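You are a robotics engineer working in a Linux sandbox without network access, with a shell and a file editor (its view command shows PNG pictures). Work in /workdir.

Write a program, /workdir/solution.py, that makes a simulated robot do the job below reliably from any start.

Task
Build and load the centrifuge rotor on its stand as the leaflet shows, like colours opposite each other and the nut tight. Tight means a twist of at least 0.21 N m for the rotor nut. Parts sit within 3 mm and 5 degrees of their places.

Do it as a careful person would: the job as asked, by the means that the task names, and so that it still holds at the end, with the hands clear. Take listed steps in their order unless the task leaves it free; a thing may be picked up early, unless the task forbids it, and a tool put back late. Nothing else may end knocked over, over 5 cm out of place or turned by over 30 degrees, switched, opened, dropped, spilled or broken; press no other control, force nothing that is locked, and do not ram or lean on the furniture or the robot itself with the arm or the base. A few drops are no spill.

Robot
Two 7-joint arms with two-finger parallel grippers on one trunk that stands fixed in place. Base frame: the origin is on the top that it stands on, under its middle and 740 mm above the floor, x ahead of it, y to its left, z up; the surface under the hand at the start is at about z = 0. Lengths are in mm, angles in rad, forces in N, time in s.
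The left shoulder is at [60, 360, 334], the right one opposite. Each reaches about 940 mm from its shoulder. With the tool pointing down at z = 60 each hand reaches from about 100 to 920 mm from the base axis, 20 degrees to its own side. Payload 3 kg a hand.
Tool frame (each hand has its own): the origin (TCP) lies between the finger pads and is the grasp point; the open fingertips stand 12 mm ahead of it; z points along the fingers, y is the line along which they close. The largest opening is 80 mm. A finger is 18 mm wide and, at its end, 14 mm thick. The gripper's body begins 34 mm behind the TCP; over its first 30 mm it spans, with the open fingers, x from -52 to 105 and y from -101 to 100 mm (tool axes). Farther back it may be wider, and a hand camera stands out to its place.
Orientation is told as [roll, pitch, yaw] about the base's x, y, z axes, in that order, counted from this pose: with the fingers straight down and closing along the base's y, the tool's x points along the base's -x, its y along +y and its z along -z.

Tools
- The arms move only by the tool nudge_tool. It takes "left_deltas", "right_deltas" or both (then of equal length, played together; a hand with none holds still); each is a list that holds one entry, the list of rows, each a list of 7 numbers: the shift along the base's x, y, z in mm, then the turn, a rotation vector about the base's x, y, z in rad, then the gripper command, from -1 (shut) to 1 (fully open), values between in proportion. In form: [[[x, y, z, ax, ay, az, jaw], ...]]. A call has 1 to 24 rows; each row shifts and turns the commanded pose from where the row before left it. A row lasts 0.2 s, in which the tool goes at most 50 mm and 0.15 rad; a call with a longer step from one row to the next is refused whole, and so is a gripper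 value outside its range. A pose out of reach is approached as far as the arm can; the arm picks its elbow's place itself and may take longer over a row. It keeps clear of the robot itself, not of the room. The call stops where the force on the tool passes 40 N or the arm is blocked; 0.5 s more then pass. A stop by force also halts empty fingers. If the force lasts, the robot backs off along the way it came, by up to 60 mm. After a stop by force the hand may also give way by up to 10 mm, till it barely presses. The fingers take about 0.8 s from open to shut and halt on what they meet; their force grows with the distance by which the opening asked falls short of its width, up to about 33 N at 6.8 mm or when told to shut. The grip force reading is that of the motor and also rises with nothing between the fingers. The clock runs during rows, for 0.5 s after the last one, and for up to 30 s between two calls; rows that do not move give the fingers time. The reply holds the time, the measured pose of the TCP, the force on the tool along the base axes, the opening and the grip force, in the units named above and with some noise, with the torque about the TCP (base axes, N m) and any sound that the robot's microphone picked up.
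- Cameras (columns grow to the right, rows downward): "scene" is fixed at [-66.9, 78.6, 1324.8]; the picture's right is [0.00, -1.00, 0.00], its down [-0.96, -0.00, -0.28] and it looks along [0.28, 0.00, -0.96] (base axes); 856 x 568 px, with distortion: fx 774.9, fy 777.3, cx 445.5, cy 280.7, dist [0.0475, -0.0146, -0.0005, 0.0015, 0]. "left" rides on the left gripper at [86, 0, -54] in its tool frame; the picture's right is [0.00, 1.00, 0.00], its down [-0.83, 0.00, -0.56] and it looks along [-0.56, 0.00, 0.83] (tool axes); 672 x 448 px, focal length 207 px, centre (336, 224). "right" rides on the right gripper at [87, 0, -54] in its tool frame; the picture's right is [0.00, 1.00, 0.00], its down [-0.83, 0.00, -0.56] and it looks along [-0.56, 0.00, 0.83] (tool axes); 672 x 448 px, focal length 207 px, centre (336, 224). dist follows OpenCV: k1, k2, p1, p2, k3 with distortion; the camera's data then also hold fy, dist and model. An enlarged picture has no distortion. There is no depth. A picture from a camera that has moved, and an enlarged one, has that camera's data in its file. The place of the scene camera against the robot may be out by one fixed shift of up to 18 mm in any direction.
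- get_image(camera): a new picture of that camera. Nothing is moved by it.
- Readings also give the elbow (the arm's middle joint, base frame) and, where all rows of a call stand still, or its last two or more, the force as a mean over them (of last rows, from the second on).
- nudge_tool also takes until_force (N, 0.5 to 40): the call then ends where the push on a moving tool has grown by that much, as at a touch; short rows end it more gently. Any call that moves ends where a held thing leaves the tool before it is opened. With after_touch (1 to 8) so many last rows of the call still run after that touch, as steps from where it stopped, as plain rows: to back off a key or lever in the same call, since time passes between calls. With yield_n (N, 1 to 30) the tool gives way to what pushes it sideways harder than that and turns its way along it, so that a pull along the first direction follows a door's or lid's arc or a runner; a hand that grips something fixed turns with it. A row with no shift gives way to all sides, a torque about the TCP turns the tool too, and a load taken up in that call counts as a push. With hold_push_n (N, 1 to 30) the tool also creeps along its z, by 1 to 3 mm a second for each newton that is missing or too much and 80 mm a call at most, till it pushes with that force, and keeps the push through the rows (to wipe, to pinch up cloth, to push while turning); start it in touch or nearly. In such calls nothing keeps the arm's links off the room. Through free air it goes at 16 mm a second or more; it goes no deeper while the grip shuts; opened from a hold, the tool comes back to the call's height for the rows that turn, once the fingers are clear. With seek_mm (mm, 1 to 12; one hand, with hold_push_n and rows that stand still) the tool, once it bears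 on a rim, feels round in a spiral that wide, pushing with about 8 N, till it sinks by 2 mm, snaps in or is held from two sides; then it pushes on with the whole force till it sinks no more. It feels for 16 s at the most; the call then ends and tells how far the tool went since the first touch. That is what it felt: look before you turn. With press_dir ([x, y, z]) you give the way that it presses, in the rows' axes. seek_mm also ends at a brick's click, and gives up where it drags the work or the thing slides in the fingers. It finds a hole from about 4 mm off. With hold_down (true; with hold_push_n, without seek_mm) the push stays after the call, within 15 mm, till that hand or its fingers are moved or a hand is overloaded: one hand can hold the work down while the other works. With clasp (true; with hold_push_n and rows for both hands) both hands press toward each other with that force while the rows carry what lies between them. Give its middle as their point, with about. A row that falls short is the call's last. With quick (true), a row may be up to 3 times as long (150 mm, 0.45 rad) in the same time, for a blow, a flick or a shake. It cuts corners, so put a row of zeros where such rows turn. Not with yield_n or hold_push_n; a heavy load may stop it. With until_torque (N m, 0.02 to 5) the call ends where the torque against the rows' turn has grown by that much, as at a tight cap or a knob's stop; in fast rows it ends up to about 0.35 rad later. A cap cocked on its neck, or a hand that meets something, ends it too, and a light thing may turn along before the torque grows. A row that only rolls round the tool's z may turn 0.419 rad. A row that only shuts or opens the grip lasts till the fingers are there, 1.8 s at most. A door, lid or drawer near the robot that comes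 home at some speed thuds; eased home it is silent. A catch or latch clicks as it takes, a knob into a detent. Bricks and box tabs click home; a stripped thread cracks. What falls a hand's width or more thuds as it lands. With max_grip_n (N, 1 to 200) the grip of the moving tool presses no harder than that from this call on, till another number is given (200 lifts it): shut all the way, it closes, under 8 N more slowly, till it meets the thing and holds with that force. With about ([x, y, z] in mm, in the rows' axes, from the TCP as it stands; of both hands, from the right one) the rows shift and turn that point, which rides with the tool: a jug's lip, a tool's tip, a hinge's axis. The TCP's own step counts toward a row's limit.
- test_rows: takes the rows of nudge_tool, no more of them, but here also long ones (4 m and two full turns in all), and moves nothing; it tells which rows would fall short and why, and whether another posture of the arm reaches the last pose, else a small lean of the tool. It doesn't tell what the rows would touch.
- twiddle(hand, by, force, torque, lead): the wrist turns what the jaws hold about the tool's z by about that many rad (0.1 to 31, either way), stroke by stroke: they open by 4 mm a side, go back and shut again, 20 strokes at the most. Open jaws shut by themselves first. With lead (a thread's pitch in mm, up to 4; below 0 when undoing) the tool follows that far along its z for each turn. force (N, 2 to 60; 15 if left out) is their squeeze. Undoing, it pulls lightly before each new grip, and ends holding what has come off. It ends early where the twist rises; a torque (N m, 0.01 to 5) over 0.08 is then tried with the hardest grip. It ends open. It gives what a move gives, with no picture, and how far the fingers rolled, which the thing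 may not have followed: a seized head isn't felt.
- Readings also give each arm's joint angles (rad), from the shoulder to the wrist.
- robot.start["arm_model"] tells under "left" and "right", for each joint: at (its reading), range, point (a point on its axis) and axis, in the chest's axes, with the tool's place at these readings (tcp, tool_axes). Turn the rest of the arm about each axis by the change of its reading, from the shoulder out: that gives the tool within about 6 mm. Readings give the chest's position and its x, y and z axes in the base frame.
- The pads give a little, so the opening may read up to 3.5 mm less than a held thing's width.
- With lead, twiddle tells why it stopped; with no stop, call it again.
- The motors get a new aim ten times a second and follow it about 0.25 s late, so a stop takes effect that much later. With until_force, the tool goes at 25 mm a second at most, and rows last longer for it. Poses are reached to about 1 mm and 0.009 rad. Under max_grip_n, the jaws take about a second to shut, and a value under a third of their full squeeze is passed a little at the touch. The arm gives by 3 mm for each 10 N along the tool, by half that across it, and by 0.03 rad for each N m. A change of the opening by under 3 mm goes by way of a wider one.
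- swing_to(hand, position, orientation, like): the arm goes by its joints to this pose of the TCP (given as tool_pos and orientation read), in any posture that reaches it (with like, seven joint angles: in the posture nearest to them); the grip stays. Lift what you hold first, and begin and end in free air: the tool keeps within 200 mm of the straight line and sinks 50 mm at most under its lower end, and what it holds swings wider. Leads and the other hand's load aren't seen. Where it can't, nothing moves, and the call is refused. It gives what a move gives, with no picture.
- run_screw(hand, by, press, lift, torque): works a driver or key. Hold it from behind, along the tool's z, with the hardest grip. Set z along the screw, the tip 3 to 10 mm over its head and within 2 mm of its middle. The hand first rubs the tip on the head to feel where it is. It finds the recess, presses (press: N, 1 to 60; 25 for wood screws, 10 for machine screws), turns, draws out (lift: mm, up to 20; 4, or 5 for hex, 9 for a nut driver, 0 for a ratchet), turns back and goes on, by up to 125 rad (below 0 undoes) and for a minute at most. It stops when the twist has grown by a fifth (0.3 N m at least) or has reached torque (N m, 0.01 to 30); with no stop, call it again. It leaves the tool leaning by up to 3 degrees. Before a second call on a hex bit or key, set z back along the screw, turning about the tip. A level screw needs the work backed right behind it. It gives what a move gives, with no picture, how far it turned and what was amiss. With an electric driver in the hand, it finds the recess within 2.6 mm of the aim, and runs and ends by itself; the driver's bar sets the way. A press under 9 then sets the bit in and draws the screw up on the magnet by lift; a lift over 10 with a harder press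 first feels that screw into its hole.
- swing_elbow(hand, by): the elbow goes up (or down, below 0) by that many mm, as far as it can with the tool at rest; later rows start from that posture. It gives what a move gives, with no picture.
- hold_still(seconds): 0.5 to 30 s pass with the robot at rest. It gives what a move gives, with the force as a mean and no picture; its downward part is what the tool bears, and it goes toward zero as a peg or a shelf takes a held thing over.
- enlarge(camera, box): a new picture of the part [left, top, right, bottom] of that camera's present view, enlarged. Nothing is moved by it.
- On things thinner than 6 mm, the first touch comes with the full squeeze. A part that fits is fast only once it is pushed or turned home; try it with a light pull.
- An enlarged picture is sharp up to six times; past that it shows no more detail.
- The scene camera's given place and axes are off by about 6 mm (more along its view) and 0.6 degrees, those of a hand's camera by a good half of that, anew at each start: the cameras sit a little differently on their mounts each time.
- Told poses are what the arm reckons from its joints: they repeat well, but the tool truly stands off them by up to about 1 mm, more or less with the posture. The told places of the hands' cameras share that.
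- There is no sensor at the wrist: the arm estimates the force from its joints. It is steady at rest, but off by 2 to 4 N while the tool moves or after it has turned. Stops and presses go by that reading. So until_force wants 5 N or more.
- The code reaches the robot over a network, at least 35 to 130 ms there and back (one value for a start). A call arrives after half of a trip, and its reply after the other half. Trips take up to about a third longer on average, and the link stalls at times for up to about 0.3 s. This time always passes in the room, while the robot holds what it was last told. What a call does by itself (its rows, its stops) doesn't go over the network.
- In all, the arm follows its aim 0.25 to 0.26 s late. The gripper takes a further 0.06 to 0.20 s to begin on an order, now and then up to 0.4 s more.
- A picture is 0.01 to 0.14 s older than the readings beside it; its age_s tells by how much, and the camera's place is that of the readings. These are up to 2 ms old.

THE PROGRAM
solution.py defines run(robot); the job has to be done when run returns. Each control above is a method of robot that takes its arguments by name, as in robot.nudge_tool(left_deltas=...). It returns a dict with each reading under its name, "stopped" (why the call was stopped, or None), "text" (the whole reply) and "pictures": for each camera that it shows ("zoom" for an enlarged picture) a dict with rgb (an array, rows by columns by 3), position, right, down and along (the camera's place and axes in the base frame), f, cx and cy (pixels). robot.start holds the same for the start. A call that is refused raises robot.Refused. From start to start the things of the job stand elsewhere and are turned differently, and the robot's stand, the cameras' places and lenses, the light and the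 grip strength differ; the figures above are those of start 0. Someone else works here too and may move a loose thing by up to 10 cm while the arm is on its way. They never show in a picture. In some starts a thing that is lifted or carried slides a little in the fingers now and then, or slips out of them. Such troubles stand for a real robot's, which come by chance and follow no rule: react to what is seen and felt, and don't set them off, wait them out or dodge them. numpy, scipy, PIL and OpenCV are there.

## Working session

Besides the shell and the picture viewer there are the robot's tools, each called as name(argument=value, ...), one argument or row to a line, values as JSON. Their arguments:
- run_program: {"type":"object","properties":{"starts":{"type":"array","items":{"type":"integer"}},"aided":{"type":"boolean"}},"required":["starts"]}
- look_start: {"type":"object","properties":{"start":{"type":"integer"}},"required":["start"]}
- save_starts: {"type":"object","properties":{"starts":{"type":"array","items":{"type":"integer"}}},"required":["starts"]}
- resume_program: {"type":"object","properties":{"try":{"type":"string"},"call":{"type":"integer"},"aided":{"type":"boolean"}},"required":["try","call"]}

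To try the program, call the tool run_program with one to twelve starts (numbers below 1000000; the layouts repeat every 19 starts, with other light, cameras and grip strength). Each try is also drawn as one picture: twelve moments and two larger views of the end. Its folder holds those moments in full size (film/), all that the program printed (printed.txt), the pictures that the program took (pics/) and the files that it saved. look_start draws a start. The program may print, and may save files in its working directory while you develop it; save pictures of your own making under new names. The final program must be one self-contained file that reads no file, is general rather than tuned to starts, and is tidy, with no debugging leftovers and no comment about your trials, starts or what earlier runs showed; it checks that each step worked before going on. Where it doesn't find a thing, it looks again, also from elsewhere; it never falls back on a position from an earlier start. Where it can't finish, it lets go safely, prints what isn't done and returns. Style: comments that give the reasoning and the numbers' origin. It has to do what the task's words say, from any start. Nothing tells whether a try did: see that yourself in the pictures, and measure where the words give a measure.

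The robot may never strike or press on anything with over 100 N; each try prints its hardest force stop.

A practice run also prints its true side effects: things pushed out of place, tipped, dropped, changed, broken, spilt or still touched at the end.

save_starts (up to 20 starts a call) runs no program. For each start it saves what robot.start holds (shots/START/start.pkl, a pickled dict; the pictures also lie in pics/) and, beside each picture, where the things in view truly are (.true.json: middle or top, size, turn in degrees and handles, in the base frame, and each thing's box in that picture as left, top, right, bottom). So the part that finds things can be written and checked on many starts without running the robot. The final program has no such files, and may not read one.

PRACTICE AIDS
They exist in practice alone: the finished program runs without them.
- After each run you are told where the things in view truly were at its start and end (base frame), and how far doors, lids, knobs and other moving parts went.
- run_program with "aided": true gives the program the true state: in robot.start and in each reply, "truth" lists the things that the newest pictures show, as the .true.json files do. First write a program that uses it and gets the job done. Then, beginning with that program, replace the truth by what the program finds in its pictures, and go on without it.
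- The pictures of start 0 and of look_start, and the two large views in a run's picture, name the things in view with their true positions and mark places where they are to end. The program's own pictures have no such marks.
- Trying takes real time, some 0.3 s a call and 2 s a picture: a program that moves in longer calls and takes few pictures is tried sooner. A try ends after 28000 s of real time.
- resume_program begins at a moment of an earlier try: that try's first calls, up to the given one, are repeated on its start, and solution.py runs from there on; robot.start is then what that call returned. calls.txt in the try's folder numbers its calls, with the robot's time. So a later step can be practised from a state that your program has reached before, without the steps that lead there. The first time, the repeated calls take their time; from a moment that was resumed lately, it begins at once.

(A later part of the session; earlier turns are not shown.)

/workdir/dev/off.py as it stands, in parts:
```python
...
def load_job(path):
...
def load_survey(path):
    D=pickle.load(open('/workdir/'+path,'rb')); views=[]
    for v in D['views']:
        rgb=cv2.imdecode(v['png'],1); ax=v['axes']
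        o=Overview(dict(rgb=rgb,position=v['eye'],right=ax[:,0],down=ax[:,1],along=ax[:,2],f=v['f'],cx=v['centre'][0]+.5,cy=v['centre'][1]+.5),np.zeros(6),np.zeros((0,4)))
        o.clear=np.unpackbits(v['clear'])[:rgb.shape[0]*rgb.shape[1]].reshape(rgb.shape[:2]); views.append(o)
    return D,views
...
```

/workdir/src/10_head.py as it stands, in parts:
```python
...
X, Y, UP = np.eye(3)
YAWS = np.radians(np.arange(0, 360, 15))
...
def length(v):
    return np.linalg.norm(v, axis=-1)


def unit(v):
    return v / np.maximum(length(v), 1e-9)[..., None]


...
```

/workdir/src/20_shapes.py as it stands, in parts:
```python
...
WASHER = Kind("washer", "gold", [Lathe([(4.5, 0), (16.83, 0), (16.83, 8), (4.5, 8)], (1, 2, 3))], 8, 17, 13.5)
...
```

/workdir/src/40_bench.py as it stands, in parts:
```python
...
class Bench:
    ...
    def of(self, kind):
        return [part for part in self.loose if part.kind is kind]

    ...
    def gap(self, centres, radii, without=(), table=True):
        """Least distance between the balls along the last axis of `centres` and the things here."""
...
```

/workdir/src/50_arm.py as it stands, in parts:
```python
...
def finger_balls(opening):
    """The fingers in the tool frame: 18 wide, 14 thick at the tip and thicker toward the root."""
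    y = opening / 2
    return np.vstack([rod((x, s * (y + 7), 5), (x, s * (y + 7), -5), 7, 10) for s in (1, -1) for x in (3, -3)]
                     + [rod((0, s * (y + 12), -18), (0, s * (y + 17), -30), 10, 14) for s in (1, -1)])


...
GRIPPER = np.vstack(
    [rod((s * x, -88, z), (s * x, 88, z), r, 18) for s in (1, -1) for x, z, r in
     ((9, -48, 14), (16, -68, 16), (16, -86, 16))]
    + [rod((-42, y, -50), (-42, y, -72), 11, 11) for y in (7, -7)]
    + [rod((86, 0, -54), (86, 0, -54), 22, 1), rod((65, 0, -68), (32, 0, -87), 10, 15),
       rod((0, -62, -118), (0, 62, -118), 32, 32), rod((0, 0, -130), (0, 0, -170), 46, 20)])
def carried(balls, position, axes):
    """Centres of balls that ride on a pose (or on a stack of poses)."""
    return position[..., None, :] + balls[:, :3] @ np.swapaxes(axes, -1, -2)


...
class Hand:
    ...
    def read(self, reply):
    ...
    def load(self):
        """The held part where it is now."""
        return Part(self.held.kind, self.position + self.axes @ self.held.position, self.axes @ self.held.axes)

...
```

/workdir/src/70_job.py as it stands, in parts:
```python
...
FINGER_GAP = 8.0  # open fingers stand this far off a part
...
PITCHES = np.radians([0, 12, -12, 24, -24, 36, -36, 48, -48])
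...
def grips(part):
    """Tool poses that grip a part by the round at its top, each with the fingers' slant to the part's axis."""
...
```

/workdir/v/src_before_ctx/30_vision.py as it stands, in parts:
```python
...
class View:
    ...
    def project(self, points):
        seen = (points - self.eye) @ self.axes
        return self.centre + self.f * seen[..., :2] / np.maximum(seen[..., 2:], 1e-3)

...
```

```bash
cd /workdir && cat dev/90_debug.py dev/off.py dev/sumr.py; ls runs | tail -20; nproc
```

```text
# ---------------- debugging layer (practice only) ----------------
import pickle as _pk, time as _tm, os as _os
_LOG=open('log.txt','a'); _ST={'n':0,'truth':{},'t':0,'last':{}}
def _p(*a):
    print('[%.0f]'%_ST['t'],*[np.round(x,2).tolist() if isinstance(x,np.ndarray) else round(float(x),2) if isinstance(x,(float,np.floating)) else x for x in a],file=_LOG,flush=True)
_fit=fit
def fit(part,view,freedoms,others=(),pivot=None,fine=(),**k):
    r,l=_fit(part,view,freedoms,others,pivot,fine,**k)
    _ST['n']+=1; im=view.rgb[...,::-1].copy()
    for P,c in((part,(255,128,0)),(r,(0,255,255))):
        for u in view.project(P.at(P.outline(view,others)[0])): cv2.circle(im,(int(round(u[0])),int(round(u[1]))),0 if c[0] else 1,c,-1)
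    cv2.putText(im,'%d %s %.2f'%(_ST['n'],part.kind.name,l),(6,20),0,.7,(0,255,0),2); cv2.imwrite('fit%03d.jpg'%_ST['n'],im)
    pl=lambda P:(P.kind.name,P.position,P.axes,[(b.low,b.high) for b in P.kind.solids] if P.kind.name=='screen' else 0)
    _pk.dump(dict(png=cv2.imencode('.jpg',view.rgb,[1,98])[1],eye=view.eye,axes=view.axes,f=view.f,centre=view.centre,part=pl(part),others=[pl(o) for o in others],freedoms=freedoms,fine=fine,pivot=pivot,res=pl(r),like=l),open('fit%03d.pkl'%_ST['n'],'wb'))
    if part.kind is not STAND or len(fine)!=3: _p('  fit',_ST['n'],part.kind.name,l,'top',r.top,'d',r.top-part.top,'turn',np.degrees(turn_between(part.axes,r.axes)))
    return r,l
_read=Hand.read
def _rd(self,reply):
    _ST['t']=reply.get('time',0)
    r=_read(self,reply)
    if reply.get('stopped') or 'sound' in str(reply.get('text','')).lower(): _p('  STOP',self.name,reply.get('stopped'),self.position,'F',self.force,'w',self.width,[l for l in reply['text'].split('\n') if 'sound' in l.lower() or 'hear' in l.lower()])
    return r
Hand.read=_rd
_glide=Hand.glide
def _gl(self,position,axes=None,step=20.0,**o):
    r=_glide(self,position,axes,step,**o)
    _p('  glide',self.name,'at',self.position,'miss',self.position-position,'rot',0 if axes is None else np.degrees(turn_between(axes,self.axes)),'F',self.force,'w',self.width)
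    return r
Hand.glide=_gl
def _wrapm(cls,name,after=None):
    f=getattr(cls,name)
    def g(self,*a,**k):
        t=_tm.process_time(); r=f(self,*a,**k)
        _p(name,*(after(self,r,*a) if after else ()),'cpu',_tm.process_time()-t); return r
    setattr(cls,name,g)
_wrapm(Job,'look_around',lambda s,r:['mounts',[np.round(h.mount*[1,1,1,1000,1000,1000],1).tolist() for h in s.hands],[(p.kind.name[:5]+'_LY'*int(p.lying),*p.position[:2].round().astype(int).tolist()) for p in s.bench.loose],'stand',s.bench.stand.position])
def _way(r):
    if not r: return ['NONE']
    ax=r.hand.chain.pose(r.postures[0])[1]
    return [r.hand.name,'yaw',np.degrees(bearing(ax[:,1])-np.pi/2),'lean',np.degrees(lean(-ax[:,2])),'cost',r.cost,r.postures[0]]
_wrapm(Job,'plan_pick',lambda s,r,part,b:[part.kind.name+(' LYING' if part.lying else '')+('' if b is s.bench else ' LATER'),part.position]+_way(r))
_survey=survey
def survey(views,bench,wanted):
    _pk.dump(dict(views=[dict(png=cv2.imencode('.jpg',v.rgb,[1,98])[1],eye=v.eye,axes=v.axes,f=v.f,centre=v.centre,clear=np.packbits(v.clear)) for v in views],wanted={k.name:n for k,n in wanted.items()},
        fitted=[(p.kind.name,p.position,p.axes) for p in [bench.stand,*bench.fitted]],truth=dict(_ST['last'])),open('survey_%03d.pkl'%_CALLS[0],'wb'))
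    return _survey(views,bench,wanted)
_reach=Job.reach
def _rc(self,hand,position,axes):
    t=_tm.process_time(); r=_reach(self,hand,position,axes)
    if not r or abs(hand.q[2])>0.35 or abs(hand.q[4])>0.35: _p('  NOTE reach',hand.name,position.round(),r,hand.q,'cpu',_tm.process_time()-t)
    return r
Job.reach=_rc
_wrapm(Job,'check_grip',lambda s,r,hand:['held',hand.held.position,'tilt',np.degrees(lean(hand.held.axes[:,2]*[1,1,-1]))])
_wrapm(Job,'calibrate',lambda s,r,hand,*a:[hand.name,r.position,np.degrees(r.yaw)])
_wrapm(Job,'plan_put',lambda s,r,hand,*a:['held',hand.held.position]+_way(r))
_route=route
def route(hand,goal,bench,rng):
    t=_tm.process_time(); r=_route(hand,goal,bench,rng)
    if len(r)>3 or _tm.process_time()-t>2: _p('  route',hand.name,len(r),'cpu',_tm.process_time()-t)
    return r
_wrapm(Job,'put_down',lambda s,r,hand:[s.bench.loose[-1].position])
_str=strangers
def strangers(view,bench,middle):
    r=_str(view,bench,middle)
    if r: _p('  strangers',[(p.kind.name,p.position.round().tolist()) for p in r]); cv2.imwrite('str%03d.jpg'%_ST['n'],view.rgb[...,::-1])
    return r
_do=Job.do
_CALLS=[0]
class _Count:
    def __init__(s,r): s.r=r; s.start=r.start; s.Refused=r.Refused
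    def __getattr__(s,n):
        f=getattr(s.r,n)
        def g(**k):
            r=f(**k); _CALLS[0]+=1
            T=r.get('truth') or []
            for t in (T.get('things',[]) if isinstance(T,dict) else T):
                if isinstance(t,dict) and any(w in t['name'] for w in ('rotor','tube','washer')):
                    key=(t['name'],*np.round(np.array(t['centre'])/6).tolist(),round(t.get('tilt',0)/5)); _ST['last'][key]=(_CALLS[0],t)
                    if t.get('tilt',0)>8 and t['centre'][2]<40 and key not in _ST['truth']: _p('  TRUTH tilted',t['name'],t['centre'],t['tilt'],t['yaw'])
                    _ST['truth'][key]=1
            return r
        return g
def _save(job,tag):
    import zlib
    c,job.bench.clutter=job.bench.clutter,None
    pl=lambda P:None if P is None else (P.kind.name,P.position,P.axes)
    _pk.dump(dict(stand=pl(job.bench.stand),loose=[pl(p) for p in job.bench.loose],steps=[1]*(13-len(job.steps))+[None]*len(job.steps),boxes=job.bench.boxes,walls=job.bench.walls,rack=job.bench.rack,
        mounts=[h.mount for h in job.hands],opening=[h.opening for h in job.hands],held=[pl(h.held) for h in job.hands],start=_ST['start']),open('state_%s.pkl'%tag,'wb'))
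    job.bench.clutter=c
def _dodo(self,step,*a):
    _p('STEP',13-len(self.steps)+self.steps.index(step),step.kind.name,'call',_CALLS[0]); _save(self,'%03d'%_CALLS[0])
    return _do(self,step,*a)
Job.do=_dodo
_RESUME=None
def _resume(robot):
    D=_pk.loads(_RESUME); now=robot.start; K={k.name:k for k in (STAND,YOKE,WASHER,NUT,BUCKET,RED,GREEN,TUBE)}
    mk=lambda t:None if t is None else Part(K[t[0]],t[1],t[2])
    _ST['start']=D['start']; robot.start=D['start']
    for p in robot.start['pictures'].values(): p['rgb']=np.zeros((*p['shape'],3),np.uint8)
    job=Job(robot); b=job.bench
    b.stand,b.loose,b.boxes,b.walls,b.rack=mk(D['stand']),[mk(t) for t in D['loose']],D['boxes'],D['walls'],D['rack']
    job.steps=leaflet(b.stand); job.rounds=1
    for t in D['steps']:
        if t: b.fitted.append(job.steps.pop(0).part)
    for p in robot.start['pictures'].values(): p['rgb']=None
    for h,m,o,t in zip(job.hands,D['mounts'],D['opening'],D['held']):
        h.mount,h.opening,h.held=m,o,mk(t); h.lens=dict(h.lens,rgb=np.zeros((*h.lens['shape'],3),np.uint8))
    for h in job.hands: h.rest()
    return job
_run=run
def run(robot):
    import builtins
    pr=builtins.print
    def both(*a,**k):
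        if 'file' not in k: _p('PRINT',*a)
        pr(*a,**k)
    globals()['print']=both
    robot=_Count(robot)
    if _RESUME: return globals().get('_experiment',lambda j:(j.work(True),j.withdraw(),print('left',len(j.steps))))(_resume(robot))
    _ST['start']={k:v for k,v in robot.start.items() if k!='truth'}
    _ST['start']['pictures']={k:dict(v,rgb=None,shape=v['rgb'].shape[:2]) for k,v in robot.start['pictures'].items()}
    _run(robot)
import sys,os,pickle,glob,numpy as np
os.chdir('/tmp')
src=''.join(open(f).read() for f in sorted(glob.glob('/workdir/src/*.py')))
exec(compile(src,'sol','exec'))
K={k.name:k for k in (STAND,YOKE,WASHER,NUT,BUCKET,RED,GREEN,TUBE)}
def load_job(path):
    D=pickle.load(open('/workdir/'+path,'rb'))
    class R: start=D['start']; Refused=KeyError
    for p in R.start['pictures'].values(): p['rgb']=np.zeros((*p['shape'],3),np.uint8)
    job=Job(R); b=job.bench; mk=lambda t:Part(K[t[0]],t[1],t[2])
    b.stand,b.loose,b.boxes,b.walls,b.rack=mk(D['stand']),[mk(t) for t in D['loose']],D['boxes'],D['walls'],D['rack']
    job.steps=leaflet(b.stand)
    for t in D['steps']:
        if t: b.fitted.append(job.steps.pop(0).part)
    return job
def desc(r):
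    if not r: return 'NONE'
    ax=r.hand.chain.pose(r.postures[0])[1]
    return '%s yaw %.0f lean %.0f camz %.2f cost %.1f q %s'%(r.hand.name,np.degrees(bearing(ax[:,1])-np.pi/2),np.degrees(lean(-ax[:,2])),ax[2,0],r.cost,r.postures[0].round(2))
def fake_grip(way,part):
    h=way.hand; pos,ax,_=(o[way.number] for o in grips(part)); h.position,h.axes,h.q=pos,ax,way.postures[1]; h.take(part); return h
def load_survey(path):
    D=pickle.load(open('/workdir/'+path,'rb')); views=[]
    for v in D['views']:
        rgb=cv2.imdecode(v['png'],1); ax=v['axes']
        o=Overview(dict(rgb=rgb,position=v['eye'],right=ax[:,0],down=ax[:,1],along=ax[:,2],f=v['f'],cx=v['centre'][0]+.5,cy=v['centre'][1]+.5),np.zeros(6),np.zeros((0,4)))
        o.clear=np.unpackbits(v['clear'])[:rgb.shape[0]*rgb.shape[1]].reshape(rgb.shape[:2]); views.append(o)
    return D,views
def draw(view,parts,scale=2):
    im=cv2.resize(view.rgb[...,::-1],None,fx=scale,fy=scale,interpolation=cv2.INTER_CUBIC)
    for P in parts:
        for u in view.project(P.at(P.outline(view)[0])): cv2.circle(im,(int(round((u[0]+.5)*scale-.5)),int(round((u[1]+.5)*scale-.5))),0,(0,255,255),-1)
    return im
def load_fit(path):
    D=pickle.load(open(path,'rb')); ax=D['axes']
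    v=View(dict(rgb=cv2.imdecode(D['png'],1),position=D['eye'],right=ax[:,0],down=ax[:,1],along=ax[:,2],f=D['f'],cx=D['centre'][0]+.5,cy=D['centre'][1]+.5))
    mk=lambda t:Part(screen(*[Block(*b) for b in t[3]]) if t[0]=='screen' else K[t[0]],t[1],t[2])
    return D,v,mk(D['part']),[mk(t) for t in D['others']],mk(D['res'])
import sys,re
for d in sys.argv[1:]:
    print('==',d); L=open(d+'/log.txt').read().split('\n'); line=''
    for l in L:
        t=l.split(' ')[0]
        if 'STEP' in l: print(line) if line else 0; line=t+' '+' '.join(l.split()[2:-2])[:9].ljust(9)+' c'+l.split()[-1]
        elif 'plan_pick' in l:
            m=re.search(r'(left|right) yaw (\S+) lean (\S+)',l); line+=' %s%s/%s'%(m.group(1)[0],m.group(2)[:-2],m.group(3)[:-2]) if m else ' NONE'
        elif 'plan_put' in l: h=eval(re.search(r'held (\[.*?\])',l).group(1))
        elif 'check_grip' in l:
            g=eval(re.search(r'held (\[.*?\])',l).group(1)); line+=' grip(%.1f %.1f t%s)'%(g[0]-h[0],g[2]-h[2],re.search(r'tilt (\S+)',l).group(1)[:4])
        elif ' fit ' in l:
            m=re.search(r'fit (\d+) (.*?) (\S+) top .*? d (\[.*?\])',l); line+=' %s:%s'%(m.group(1),m.group(3)[1:] if m.group(3)[0]=='0' else m.group(3)); last=m.group(4)
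        elif 'STOP' in l:
            line+=' <'+('touch' if 'changed by' in l else 'sank' if 'sank' in l else 'TIGHT' if 'torque asked' in l else l.split('STOP')[1][:90])+'>'
        elif 'PRINT' in l: line+=' !!'+l.split('PRINT')[1][:110]
        elif 'put_down' in l or 'TRUTH' in l or 'route' in l or 'strangers' in l or 'NOTE' in l: line+=' {'+l.split(None,1)[1][:80].strip()+'}'
    print(line)
019_start23
019_start25
020_start19
021_start19
022_start20
022_start21
022_start22
022_start24
023_start24
024_start24
025_start24
026_start24
027_start24
028_start24
029_start24
030_start24
031_start41
031_start48
031_start49
031_start53
2
```

```bash
cd /workdir && ls runs/031_start53 | head -80; ls runs/031_start53/pics | head -60; ls v | tail -20
```

```text
calls.txt
film
film.png
fit001.jpg
fit001.pkl
fit002.jpg
fit002.pkl
fit003.jpg
fit003.pkl
fit004.jpg
fit004.pkl
fit005.jpg
fit005.pkl
fit006.jpg
fit006.pkl
fit007.jpg
fit007.pkl
fit008.jpg
fit008.pkl
fit009.jpg
fit009.pkl
fit010.jpg
fit010.pkl
fit011.jpg
fit011.pkl
fit012.jpg
fit012.pkl
fit013.jpg
fit013.pkl
fit014.jpg
fit014.pkl
fit015.jpg
fit015.pkl
fit016.jpg
fit016.pkl
fit017.jpg
fit017.pkl
log.txt
pics
printed.txt
solution.py
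state_079.pkl
state_103.pkl
state_143.pkl
state_183.pkl
state_223.pkl
state_263.pkl
state_302.pkl
state_342.pkl
state_387.pkl
survey_079.pkl
survey_143.pkl
survey_183.pkl
survey_223.pkl
survey_263.pkl
survey_302.pkl
survey_342.pkl
survey_387.pkl
000_left.json
000_left.png
000_right.json
000_right.png
000_scene.json
000_scene.png
008_left.json
008_left.png
011_left.json
011_left.png
016_left.json
016_left.png
020_left.json
020_left.png
023_left.json
023_left.png
032_right.json
032_right.png
036_right.json
036_right.png
041_right.json
041_right.png
044_right.json
044_right.png
048_right.json
048_right.png
052_zoom.json
052_zoom.png
055_zoom.json
055_zoom.png
059_zoom.json
059_zoom.png
062_zoom.json
062_zoom.png
066_zoom.json
066_zoom.png
069_zoom.json
069_zoom.png
077_zoom.json
077_zoom.png
080_zoom.json
080_zoom.png
084_zoom.json
084_zoom.png
087_zoom.json
087_zoom.png
091_zoom.json
091_zoom.png
094_zoom.json
094_zoom.png
103_right.json
103_right.png
104_zoom.json
104_zoom.png
114_zoom.json
114_zoom.png
115_zoom.json
115_zoom.png
123_zoom.json
123_zoom.png
a.jpg
a.png
b.jpg
m0.jpg
m1.jpg
m2.jpg
m3.jpg
m4.jpg
src_before_ctx
```

```bash
cd /workdir && cat > /tmp/p1.py <<'E'
exec(open('/workdir/dev/off.py').read())
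ims=[]
for f in ['079','143','223']:
    D,views=load_survey('runs/031_start53/survey_%s.pkl'%f)
    for i in (4,9):
        if i>=len(views): continue
        v=views[i]; c=v.project(np.array([20,0,60.]))
        print(f,i,v.eye.round(),c.round())
        s=5
        im=cv2.resize(v.rgb[...,::-1],None,fx=s,fy=s,interpolation=cv2.INTER_CUBIC)
        im=np.clip((im/255.)**0.7*255,0,255).astype(np.uint8)
        for r,z in ((53,0),(53,42)):
            a=np.linspace(-2,2,40); P=np.column_stack([r*np.cos(a),r*np.sin(a),z+0*a])
            for u in v.project(P): cv2.circle(im,(int((u[0]+.5)*s),int((u[1]+.5)*s)),1,(0,255,255),-1)
        x,y=int(c[0]*s),int(c[1]*s)
        im=cv2.copyMakeBorder(im,300,300,300,300,0)[y+50:y+550,x:x+600]
        ims.append(im)
cv2.imwrite('/workdir/v/a.jpg',np.vstack([np.hstack(ims[:3]),np.hstack(ims[3:6])]))
E
python3 /tmp/p1.py
```

```text
079 4 [327. 116. 355.] [388. 269.]
079 9 [ 316. -111.  350.] [284. 269.]
143 4 [328.  95. 355.] [377. 270.]
143 9 [ 330. -159.  350.] [263. 274.]
223 4 [313. 153. 354.] [407. 264.]
223 9 [ 307. -157.  350.] [278. 270.]
```

View /workdir/v/a.jpg

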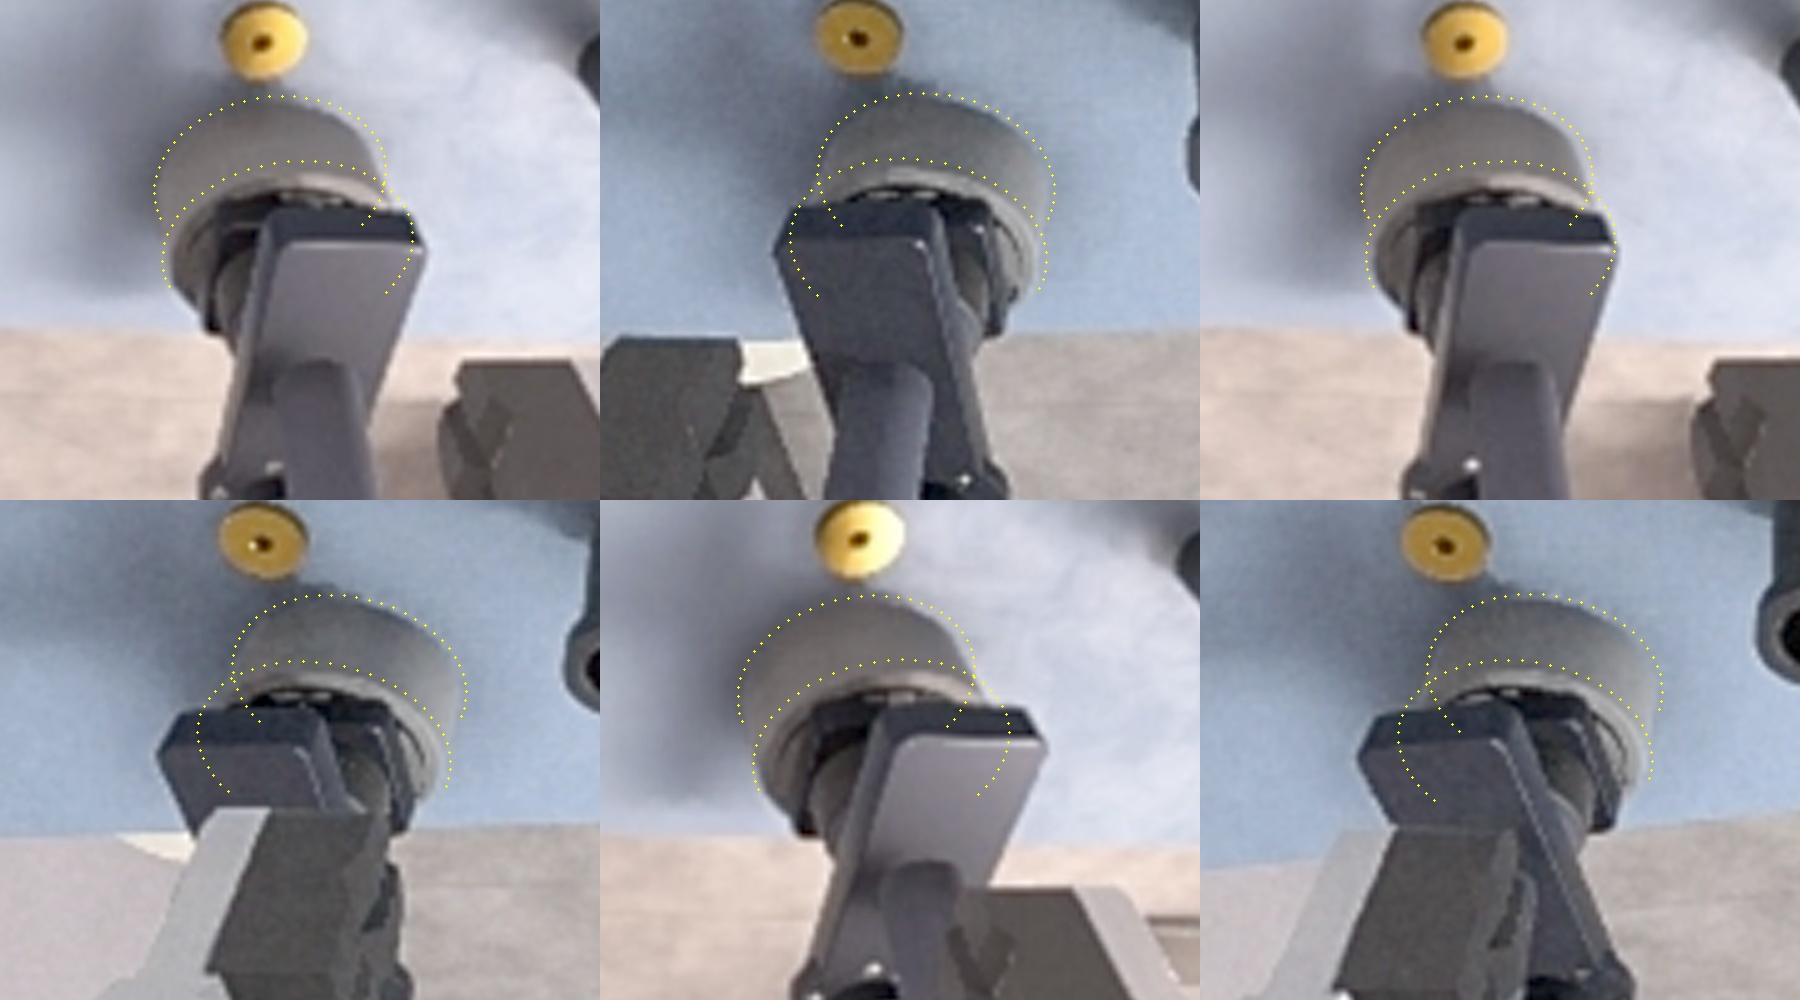

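```bash
cd /workdir && ls shots | tr '\n' ' '; cat > /tmp/p2.py <<'E'
import json,glob,numpy as np,os
for s in sorted(int(d) for d in os.listdir('/workdir/shots')):
    seen={}
    for f in glob.glob('/workdir/shots/%d/**/*.true.json'%s,recursive=True):
        T=json.load(open(f)); T=T.get('things',T) if isinstance(T,dict) else T
        for t in T:
            c=t.get('centre') or t.get('middle')
            if c and np.hypot(c[0],c[1])<200: seen[(t['name'],tuple(np.round(c).astype(int).tolist()))]=1
    if seen: print(s,s%19,list(seen))
E
python3 /tmp/p2.py
```

```text
0 1 10 11 12 13 14 15 16 17 18 2 3 4 5 6 7 8 9 0 0 [('rotor bucket', (129, -62, 43))]
1 1 [('clamp washer', (90, 62, 4)), ('tube adapter', (9, -133, 23)), ('rotor bucket', (164, -4, 43)), ('tube adapter', (96, -159, 23))]
3 3 [('tube adapter', (185, 37, 23)), ('tube adapter', (113, -56, 23)), ('rotor nut', (98, 170, 8))]
5 5 [('rotor nut', (161, 13, 8))]
6 6 [('rotor nut', (132, 87, 8))]
7 7 [('clamp washer', (104, 165, 4))]
8 8 [('tube adapter', (87, -141, 23))]
9 9 [('tube adapter', (139, -105, 23)), ('rotor bucket', (97, -1, 43)), ('tube adapter', (163, 100, 23))]
12 12 [('rotor bucket', (104, -65, 43))]
13 13 [('tube adapter', (119, -141, 23)), ('rotor nut', (167, 76, 8))]
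14 14 [('rotor bucket', (106, -54, 43))]
15 15 [('clamp washer', (86, 16, 4)), ('rotor bucket', (80, -135, 43)), ('tube adapter', (159, -83, 23)), ('rotor nut', (138, 118, 8))]
16 16 [('tube adapter', (120, 104, 23)), ('rotor bucket', (173, -15, 43)), ('tube adapter', (90, -45, 23)), ('tube adapter', (26, -126, 23))]
17 17 [('tube adapter', (148, 83, 23))]
18 18 [('rotor bucket', (180, 60, 43)), ('tube adapter', (127, -141, 23))]
```

```bash
cd /workdir && cat > /tmp/p3.py <<'E'
exec(open('/workdir/dev/off.py').read())
job=load_job('runs/031_start53/state_103.pkl'); b=job.bench
b.posts[0:1]=[(np.array([0,0,26.]),UP,52,26),(np.array([0,0,68.]),UP,44,16)]
w=b.of(WASHER)[0]; print(w.position,[(p.kind.name,p.position.round()) for p in b.loose if length(p.position[:2])<300])
pos,ax,sl=grips(w)
fingers=finger_balls(2*(w.kind.radius+FINGER_GAP))
def room(dirs,L):
    g=[]
    for h in np.arange(0,L+1,9):
        at=pos+h*dirs
        g+=[b.gap(carried(GRIPPER,at,ax),GRIPPER[:,3]),b.gap(carried(fingers,at,ax),fingers[:,3],[w],table=False)]
    return np.min(g,0)
np.set_printoptions(linewidth=200)
print('yaws',np.degrees(YAWS).round().astype(int))
for name,d,L in (('at',UP,0),('up',UP,45),('axis',-ax[:,:,2],45),('out',unit(UP+X),45)):
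    r=room(d,L).reshape(len(PITCHES),-1); print(name)
    for p,row in zip(PITCHES,r): print('%4d'%np.degrees(p).round(),np.round(row).astype(int))
E
python3 /tmp/p3.py
```

```text
[86.98866635 17.40421474  0.        ] [('bucket', array([  80., -134.,    0.])), ('green adapter', array([158., -81.,   0.])), ('washer', array([87., 17.,  0.])), ('nut', array([139., 118.,   0.]))]
yaws [  0  15  30  45  60  75  90 105 120 135 150 165 180 195 210 225 240 255 270 285 300 315 330 345]
at
   0 [-38 -38 -38 -22 -23 -24 -24 -24 -24 -24 -24 -23 -14 -14 -19 -22 -23 -24 -24 -24 -24 -24 -24 -26]
  12 [-24 -24 -24 -20 -14 -17 -26 -26 -28 -28 -28 -28 -28 -28 -28 -28 -28 -28 -28 -26 -26 -21 -17 -20]
 -12 [-28 -28 -28 -28 -28 -28 -28 -26 -26 -21 -17 -20 -19 -20 -19 -16 -14 -17 -26 -26 -28 -28 -28 -28]
  24 [-30 -30 -30 -27 -18 -12 -26 -26 -28 -28 -28 -23 -26 -28 -24 -28 -28 -28 -28 -26 -18 -15  -9 -18]
 -24 [-44 -44 -41 -28 -28 -28 -28 -26 -18 -15  -9  -8  -7  -8  -8  -8  -8  -8 -26 -26 -28 -28 -28 -29]
  36 [-19 -19 -19 -19 -19 -13 -20 -23 -27 -28 -38 -30 -48 -54 -32 -35 -32 -27 -24 -23 -13  -6 -13 -19]
 -36 [-48 -54 -32 -35 -32 -27 -24 -23 -13 -12 -12 -12 -12 -12 -12 -12 -24 -12 -20 -23 -27 -28 -38 -30]
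  48 [-16 -14 -13 -12 -10  -6 -11 -26 -26 -26 -44 -43 -51 -54 -43 -47 -32 -26 -26 -19  -9 -12 -13 -19]
 -48 [-51 -54 -43 -47 -34 -34 -34 -34 -34 -34 -34 -34 -34 -34 -34 -34 -34 -34 -34 -34 -34 -34 -44 -43]
up
   0 [-38 -38 -38 -22 -23 -27 -28 -28 -28 -24 -24 -23 -22 -22 -22 -22 -23 -27 -28 -27 -28 -24 -24 -26]
  12 [-33 -33 -31 -20 -14 -19 -26 -29 -29 -28 -28 -28 -28 -28 -28 -28 -28 -29 -29 -29 -26 -25 -17 -20]
 -12 [-38 -38 -35 -28 -28 -29 -29 -29 -26 -25 -17 -20 -20 -20 -20 -19 -14 -19 -26 -29 -29 -28 -28 -28]
  24 [-30 -30 -30 -27 -18 -12 -26 -27 -28 -28 -28 -27 -27 -28 -27 -28 -28 -28 -28 -26 -24 -15  -9 -18]
 -24 [-44 -44 -41 -28 -28 -28 -28 -26 -24 -15 -12 -12 -11 -12 -12 -11  -8  -8 -26 -27 -28 -28 -28 -29]
  36 [-19 -19 -19 -19 -19 -13 -20 -28 -30 -34 -38 -30 -48 -54 -32 -35 -32 -30 -30 -28 -16  -9 -13 -19]
 -36 [-48 -54 -41 -35 -32 -30 -30 -28 -16 -12 -12 -12 -12 -12 -12 -12 -24 -12 -20 -28 -30 -34 -38 -30]
  48 [-16 -14 -13 -12 -10  -6 -11 -26 -29 -32 -44 -43 -51 -54 -43 -51 -32 -32 -29 -23 -12 -12 -13 -19]
 -48 [-51 -54 -43 -51 -34 -34 -34 -34 -34 -34 -34 -34 -34 -34 -34 -34 -34 -34 -34 -34 -34 -34 -44 -43]
axis
   0 [-38 -38 -38 -22 -23 -27 -28 -28 -28 -24 -24 -23 -22 -22 -22 -22 -23 -27 -28 -27 -28 -24 -24 -26]
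  12 [-33 -33 -32 -20 -14 -17 -26 -29 -29 -29 -28 -28 -28 -28 -28 -28 -28 -29 -29 -29 -26 -24 -17 -20]
 -12 [-38 -38 -34 -28 -28 -29 -29 -29 -26 -24 -17 -20 -19 -20 -19 -17 -14 -17 -26 -29 -29 -29 -28 -28]
  24 [-30 -30 -30 -27 -21 -15 -26 -27 -28 -34 -35 -28 -41 -45 -28 -32 -32 -28 -28 -26 -21 -15  -9 -19]
 -24 [-44 -45 -41 -32 -32 -28 -28 -26 -21 -16  -9  -9  -7  -9  -9  -8  -8  -8 -26 -27 -28 -34 -35 -29]
  36 [-19 -19 -19 -19 -19 -13 -20 -30 -30 -33 -46 -39 -49 -56 -45 -51 -32 -31 -30 -26 -13  -6 -13 -19]
 -36 [-49 -56 -45 -51 -32 -31 -30 -26 -27 -20 -12 -12 -12 -12 -12 -12 -24 -13 -20 -30 -30 -33 -46 -39]
  48 [-16 -15 -13 -12 -10  -6 -11 -26 -29 -31 -44 -43 -51 -55 -45 -47 -32 -29 -29 -19 -11 -14 -13 -19]
 -48 [-51 -55 -45 -47 -34 -34 -34 -34 -34 -34 -34 -34 -34 -34 -34 -34 -34 -34 -34 -34 -34 -34 -44 -43]
out
   0 [-38 -38 -38 -22 -23 -26 -30 -30 -30 -26 -24 -23 -21 -21 -20 -22 -23 -26 -30 -30 -30 -26 -24 -26]
  12 [-31 -31 -31 -20 -14 -19 -28 -29 -29 -28 -28 -28 -28 -28 -28 -28 -28 -29 -29 -29 -26 -24 -17 -20]
 -12 [-37 -37 -31 -28 -28 -29 -29 -29 -26 -24 -17 -20 -19 -20 -19 -16 -14 -19 -28 -29 -29 -28 -28 -28]
  24 [-30 -30 -30 -27 -18 -12 -28 -29 -29 -28 -28 -27 -27 -28 -27 -28 -28 -29 -29 -28 -24 -15  -9 -18]
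 -24 [-44 -44 -41 -28 -28 -29 -29 -28 -25 -15  -9  -8  -7  -8  -8  -8  -8  -8 -28 -29 -29 -28 -28 -30]
  36 [-19 -19 -19 -19 -19 -13 -20 -29 -32 -32 -38 -30 -48 -54 -32 -35 -32 -32 -29 -29 -13  -6 -13 -19]
 -36 [-48 -54 -39 -35 -32 -32 -29 -29 -25 -12 -12 -12 -12 -12 -12 -13 -24 -18 -20 -29 -32 -32 -38 -30]
  48 [-16 -14 -16 -12 -10  -6 -11 -30 -31 -32 -44 -43 -51 -54 -43 -47 -32 -31 -30 -20 -10 -17 -13 -19]
 -48 [-51 -54 -43 -47 -34 -34 -34 -34 -34 -34 -34 -34 -34 -34 -34 -34 -34 -34 -34 -34 -34 -34 -44 -43]
```

```bash
cd /workdir && cat > /tmp/p4.py <<'E'
exec(open('/workdir/dev/off.py').read())
job=load_job('runs/031_start53/state_103.pkl'); b=job.bench
b.posts[0:1]=[(np.array([0,0,26.]),UP,52,26),(np.array([0,0,68.]),UP,44,16)]
w=b.of(WASHER)[0]
PITCHES=np.radians(np.arange(-32,53,4)); YAWS=np.radians(np.arange(0,360,7.5))
pos,ax,sl=grips(w)
Yw,Pt=(np.degrees(a.ravel()) for a in np.meshgrid(YAWS,PITCHES))
for oy in (0,18,-18):
  for ox in (0,):
    fingers=finger_balls(80 if oy else 50)
    def room(dirs,L):
        g=[]
        for h in np.arange(0,L+1,9):
            at=pos+h*dirs+oy*ax[:,:,1]
            g+=[b.gap(carried(GRIPPER,at,ax),GRIPPER[:,3]),b.gap(carried(fingers,at,ax),fingers[:,3],[w],table=False)]
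        return np.min(g,0)
    for name,d,L in (('at',UP,0),('up',UP,45),('axis',-ax[:,:,2],45)):
        r=room(d,L); i=np.argsort(-r)[:6]
        print(oy,name,[(round(Yw[k]),round(Pt[k]),round(r[k],1)) for k in i])
E
python3 /tmp/p4.py
```

```text
0 at [(75, 52, np.float64(-4.3)), (82, 52, np.float64(-5.0)), (180, -28, np.float64(-5.2)), (165, -32, np.float64(-5.3)), (202, -32, np.float64(-5.3)), (188, -32, np.float64(-5.3))]
0 up [(75, 52, np.float64(-4.3)), (82, 52, np.float64(-5.0)), (210, -32, np.float64(-5.3)), (158, -32, np.float64(-5.3)), (180, -32, np.float64(-5.3)), (150, -32, np.float64(-5.3))]
0 axis [(75, 52, np.float64(-4.3)), (82, 52, np.float64(-5.0)), (180, -28, np.float64(-5.2)), (225, -32, np.float64(-5.3)), (218, -32, np.float64(-5.3)), (158, -32, np.float64(-5.3))]
18 at [(225, -24, np.float64(2.5)), (330, 36, np.float64(2.1)), (225, -28, np.float64(1.6)), (232, -28, np.float64(1.6)), (218, -28, np.float64(1.6)), (322, 40, np.float64(1.6))]
18 up [(225, -24, np.float64(2.0)), (232, -28, np.float64(1.6)), (225, -28, np.float64(1.6)), (218, -28, np.float64(1.6)), (338, 32, np.float64(1.0)), (330, 36, np.float64(0.4))]
18 axis [(225, -24, np.float64(2.5)), (232, -28, np.float64(1.6)), (218, -28, np.float64(1.6)), (322, 40, np.float64(1.6)), (330, 36, np.float64(1.5)), (338, 28, np.float64(1.4))]
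-18 at [(60, 48, np.float64(4.2)), (68, 44, np.float64(3.5)), (68, 48, np.float64(3.5)), (53, 52, np.float64(2.7)), (60, 52, np.float64(2.7)), (68, 52, np.float64(2.7))]
-18 up [(60, 48, np.float64(4.2)), (68, 44, np.float64(3.5)), (68, 48, np.float64(3.5)), (60, 52, np.float64(2.7)), (68, 52, np.float64(2.7)), (75, 44, np.float64(1.7))]
-18 axis [(60, 48, np.float64(4.2)), (68, 44, np.float64(3.5)), (68, 48, np.float64(3.5)), (68, 52, np.float64(2.7)), (60, 52, np.float64(2.7)), (75, 44, np.float64(1.7))]
```

```bash
cd /workdir && grep -n "STEP 11" runs/031_start49/log.txt | head -2; awk '/STEP 11/{f=1} f' runs/031_start49/log.txt | cut -c1-220 | head -70
```

```text
190:[676] STEP 11 tube call 341
[676] STEP 11 tube call 341
[676] plan_pick tube [522.98, 262.26, 4.0] right yaw 90.0 lean 0.0 cost 0.02 [0.93, 0.94, -0.0, 1.06, 0.0, 1.15, -0.64] cpu 0.61
[684]   fit 60 tube 0.81 top [522.92, 262.82, 124.0] d [-0.07, 0.56, 0.0] turn [0.0, 0.0, 0.0]
[686]   glide right at [523.0, 262.8, 145.8] miss [0.08, -0.02, -0.2] rot [-0.11, -0.0, 0.3] F [0.3, 1.6, 0.0] w 37.7
[687]   glide right at [522.9, 262.8, 120.2] miss [-0.02, -0.02, 0.2] rot [0.06, -0.0, -0.1] F [-1.0, -1.1, 0.4] w 37.7
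[691]   glide right at [522.5, 262.2, 194.8] miss [-0.4, -0.6, -0.5] rot 0 F [-1.2, -0.7, -1.5] w 20.8
[691] plan_put held [0.1, -0.02, 116.3] right yaw 59.91 lean 0.06 cost 0.0 [0.93, -0.02, -0.0, 2.27, 0.0, 0.89, -0.11] cpu 0.1
[695]   fit 61 tube 0.82 top [365.48, 54.0, 270.93] d [0.56, 1.1, -0.77] turn [-0.12, 0.07, -0.0]
[695] check_grip held [-0.84, 0.04, 117.07] tilt 0.19 cpu 0.47
[695]   fit 62 red adapter 0.86 top [364.99, 52.82, 134.88] d [-0.25, -0.27, 0.88] turn [0.0, 0.0, 0.0]
[697]   glide right at [365.0, 51.9, 262.3] miss [0.59, 0.18, 0.36] rot [-0.13, -0.06, 0.08] F [-0.1, -1.3, -0.3] w 20.8
[698]   glide right at [364.1, 52.2, 255.4] miss [-0.31, 0.48, -0.54] rot [-0.13, -0.06, 0.08] F [-0.3, -2.2, 0.4] w 20.8
[703]   glide right at [363.9, 51.6, 159.7] miss [-0.2, -0.6, -0.24] rot 0 F [-0.5, 0.9, 0.7] w 20.8
[705]   glide right at [364.1, 51.5, 189.3] miss [0.2, -0.2, -0.4] rot 0 F [-0.3, 0.5, -2.6] w 37.8
[705]   fit 63 tube 0.95 top [364.5, 52.81, 162.52] d [-0.75, -0.28, -0.48] turn [0.0, 0.0, 0.0]
[705] STEP 12 tube call 363
[705] plan_pick tube [544.34, 305.15, 4.0] left yaw 0.0 lean 0.0 cost 0.0 [0.11, 0.1, 0.0, 2.44, 0.0, 0.61, 0.11] cpu 0.46
[714]   fit 64 tube 0.67 top [544.12, 305.69, 124.0] d [-0.23, 0.54, 0.0] turn [0.0, 0.0, 0.0]
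[716]   glide left at [544.0, 305.5, 145.8] miss [-0.12, -0.19, -0.2] rot [0.11, 0.11, 0.11] F [-1.1, 1.2, -0.6] w 38.2
[718]   glide left at [544.0, 305.4, 120.0] miss [-0.12, -0.29, 0.0] rot [-0.23, -0.23, -0.23] F [-0.9, -1.1, -0.7] w 38.2
[721]   glide left at [544.0, 305.2, 195.1] miss [0.0, -0.2, 0.1] rot 0 F [0.3, 0.3, -2.2] w 20.8
[721] plan_put held [0.35, 0.76, 116.0] left yaw -45.22 lean 0.32 cost 0.01 [0.96, 0.02, -0.0, 2.22, 0.0, 0.9, 0.16] cpu 0.1
[726]   fit 65 tube 0.66 top [365.86, -74.13, 270.73] d [0.88, -1.25, -1.47] turn [-0.85, -0.85, 0.0]
[726] check_grip held [-3.66, 0.5, 117.46] tilt 1.0 cpu 0.42
[726]   fit 66 red adapter 0.83 top [363.43, -73.99, 134.39] d [-1.84, -1.08, 0.39] turn [0.0, 0.0, 0.0]
[727]   glide left at [362.5, -72.9, 261.6] miss [0.27, -0.08, -0.3] rot [-0.24, 0.0, 0.02] F [0.7, -0.1, -0.9] w 20.8
[728]   glide left at [362.5, -73.0, 256.0] miss [0.27, -0.18, 0.1] rot [0.25, -0.08, 0.01] F [-0.7, -0.6, -0.2] w 20.8
[733]   glide left at [362.6, -72.7, 159.9] miss [0.1, 0.3, 0.0] rot 0 F [1.0, -0.5, -1.0] w 20.8
[735]   glide left at [362.4, -72.9, 190.0] miss [-0.1, -0.2, 0.3] rot 0 F [-1.1, 1.1, -1.4] w 37.8
[735]   fit 67 tube 0.86 top [361.47, -71.54, 162.43] d [-3.8, 1.37, -0.57] turn [0.0, 0.0, 0.0]
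[738]   fit 68 tube 0.89 top [361.85, -71.48, 162.13] d [-3.42, 1.43, -3.87] turn [0.0, 0.0, 0.0]
[742]   fit 69 tube 0.82 top [361.4, -71.47, 162.22] d [-3.87, 1.43, -3.78] turn [0.0, 0.0, 0.0]
[746]   fit 70 tube 0.77 top [361.29, -71.34, 162.03] d [-3.98, 1.57, -3.97] turn [0.0, 0.0, 0.0]
[746] PRINT Setback at the tube: the tube is not in its seat.
[794] look_around mounts [[2.1, -0.3, -2.3, 4.2, 4.9, -4.3], [-0.7, 1.5, -1.1, -0.5, 8.7, -0.8]] [] stand [365.26, -9.91, 0.0] cpu 8.75
[794] STEP 12 tube call 431
[805]   fit 71 tube 0.92 top [361.56, -71.07, 163.25] d [-3.71, 1.84, -2.75] turn [0.0, 0.0, 0.0]
[809]   fit 72 tube 0.8 top [362.1, -71.49, 163.72] d [-3.17, 1.42, -2.28] turn [0.0, 0.0, 0.0]
[813]   fit 73 tube 0.86 top [361.67, -70.64, 162.45] d [-3.61, 2.27, -3.55] turn [0.0, 0.0, 0.0]
[813] plan_pick tube [361.56, -71.07, 43.25] left yaw -30.0 lean 0.0 cost 0.57 [0.96, 0.11, 0.0, 2.29, 0.0, 0.74, 0.44] cpu 1.06
[825]   fit 74 tube 0.84 top [361.09, -70.99, 163.25] d [-0.48, 0.08, 0.0] turn [0.0, 0.0, 0.0]
[826]   glide left at [360.8, -71.0, 185.6] miss [-0.29, -0.01, 0.35] rot [-0.21, -0.01, 0.09] F [-0.1, -0.3, -1.1] w 37.8
[828]   glide left at [361.0, -70.5, 158.7] miss [-0.09, 0.49, -0.55] rot [-0.21, -0.01, 0.09] F [-1.0, -0.4, -0.4] w 37.8
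[832]   glide left at [360.9, -70.3, 234.1] miss [-0.1, 0.2, 0.4] rot 0 F [-0.4, 0.2, -2.1] w 20.5
[832] plan_put held [-0.09, -0.03, 115.45] left yaw -60.42 lean 0.21 cost 0.0 [0.96, 0.02, -0.0, 2.22, 0.0, 0.9, -0.1] cpu 0.1
[835]   fit 75 tube 0.66 top [366.44, -74.27, 270.13] d [1.42, -1.6, -1.92] turn [-0.58, -0.33, 0.0]
[835] check_grip held [-3.59, 0.41, 117.37] tilt 0.58 cpu 0.4
[835]   fit 76 red adapter 0.84 top [361.94, -71.44, 134.41] d [-3.33, 1.47, 0.41] turn [0.0, 0.0, 0.0]
[837]   glide left at [361.3, -69.5, 261.8] miss [0.61, -0.16, -0.0] rot [0.06, 0.16, -0.25] F [-0.2, 0.2, 1.8] w 20.5
[838]   glide left at [360.5, -69.4, 256.1] miss [-0.19, -0.06, 0.3] rot [0.06, 0.16, 0.27] F [0.8, -0.6, 0.5] w 20.5
[843]   glide left at [361.0, -69.3, 160.4] miss [0.5, 0.1, 0.6] rot 0 F [-2.5, 0.4, 0.6] w 20.5
[845]   glide left at [360.7, -69.6, 189.9] miss [-0.3, -0.3, -0.5] rot 0 F [0.1, -0.7, -1.6] w 38.5
[845]   fit 77 tube 0.9 top [361.34, -71.24, 161.98] d [-3.93, 1.67, -1.02] turn [0.0, 0.0, 0.0]
[848]   fit 78 tube 0.89 top [361.02, -70.66, 162.59] d [-4.25, 2.25, -3.41] turn [0.0, 0.0, 0.0]
[852]   fit 79 tube 0.38 top [362.39, -69.65, 166.32] d [-2.88, 3.26, 0.32] turn [0.0, 0.0, 0.0]
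[855]   fit 80 tube 0.77 top [361.01, -70.56, 162.16] d [-4.26, 2.35, -3.84] turn [0.0, 0.0, 0.0]
[855] PRINT Setback at the tube: the tube is not in its seat.
[904] look_around mounts [[2.1, -0.3, -2.3, 4.2, 4.9, -4.3], [-0.7, 1.5, -1.1, -0.5, 8.7, -0.8]] [] stand [365.26, -9.91, 0.0] cpu 8.57
[904] STEP 12 tube call 508
[916]   fit 81 tube 0.94 top [361.17, -70.05, 163.09] d [-4.1, 2.86, -2.91] turn [0.0, 0.0, 0.0]
[920]   fit 82 tube 0.81 top [361.53, -70.83, 163.89] d [-3.75, 2.08, -2.11] turn [0.0, 0.0, 0.0]
[924]   fit 83 tube 0.81 top [361.49, -70.3, 162.98] d [-3.78, 2.61, -3.02] turn [0.0, 0.0, 0.0]
[924] plan_pick tube [361.17, -70.05, 43.09] left yaw -30.0 lean 0.0 cost 0.6 [0.96, 0.11, 0.0, 2.29, 0.0, 0.74, 0.44] cpu 1.31
[936]   fit 84 tube 0.83 top [360.47, -70.31, 163.09] d [-0.7, -0.26, 0.0] turn [0.0, 0.0, 0.0]
[938]   glide left at [360.5, -70.7, 185.5] miss [0.03, -0.39, 0.41] rot [0.06, 0.1, 0.03] F [-1.2, 0.4, 0.8] w 38.5
[940]   glide left at [360.6, -70.1, 158.5] miss [0.13, 0.21, -0.59] rot [0.06, 0.1, 0.03] F [-0.7, -1.1, 0.6] w 38.5
[943]   glide left at [360.3, -69.9, 233.5] miss [-0.2, 0.2, 0.0] rot 0 F [0.5, -1.3, -2.3] w 20.5
[943] plan_put held [0.73, -0.66, 115.4] left yaw -60.02 lean 0.46 cost 0.0 [0.96, 0.02, 0.0, 2.23, -0.0, 0.89, -0.09] cpu 0.1
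[946]   fit 85 tube 0.65 top [366.58, -74.5, 270.31] d [1.31, -1.54, -1.58] turn [-0.99, -0.58, -0.0]
[946] check_grip held [-3.65, -0.3, 117.0] tilt 0.78 cpu 0.33
```

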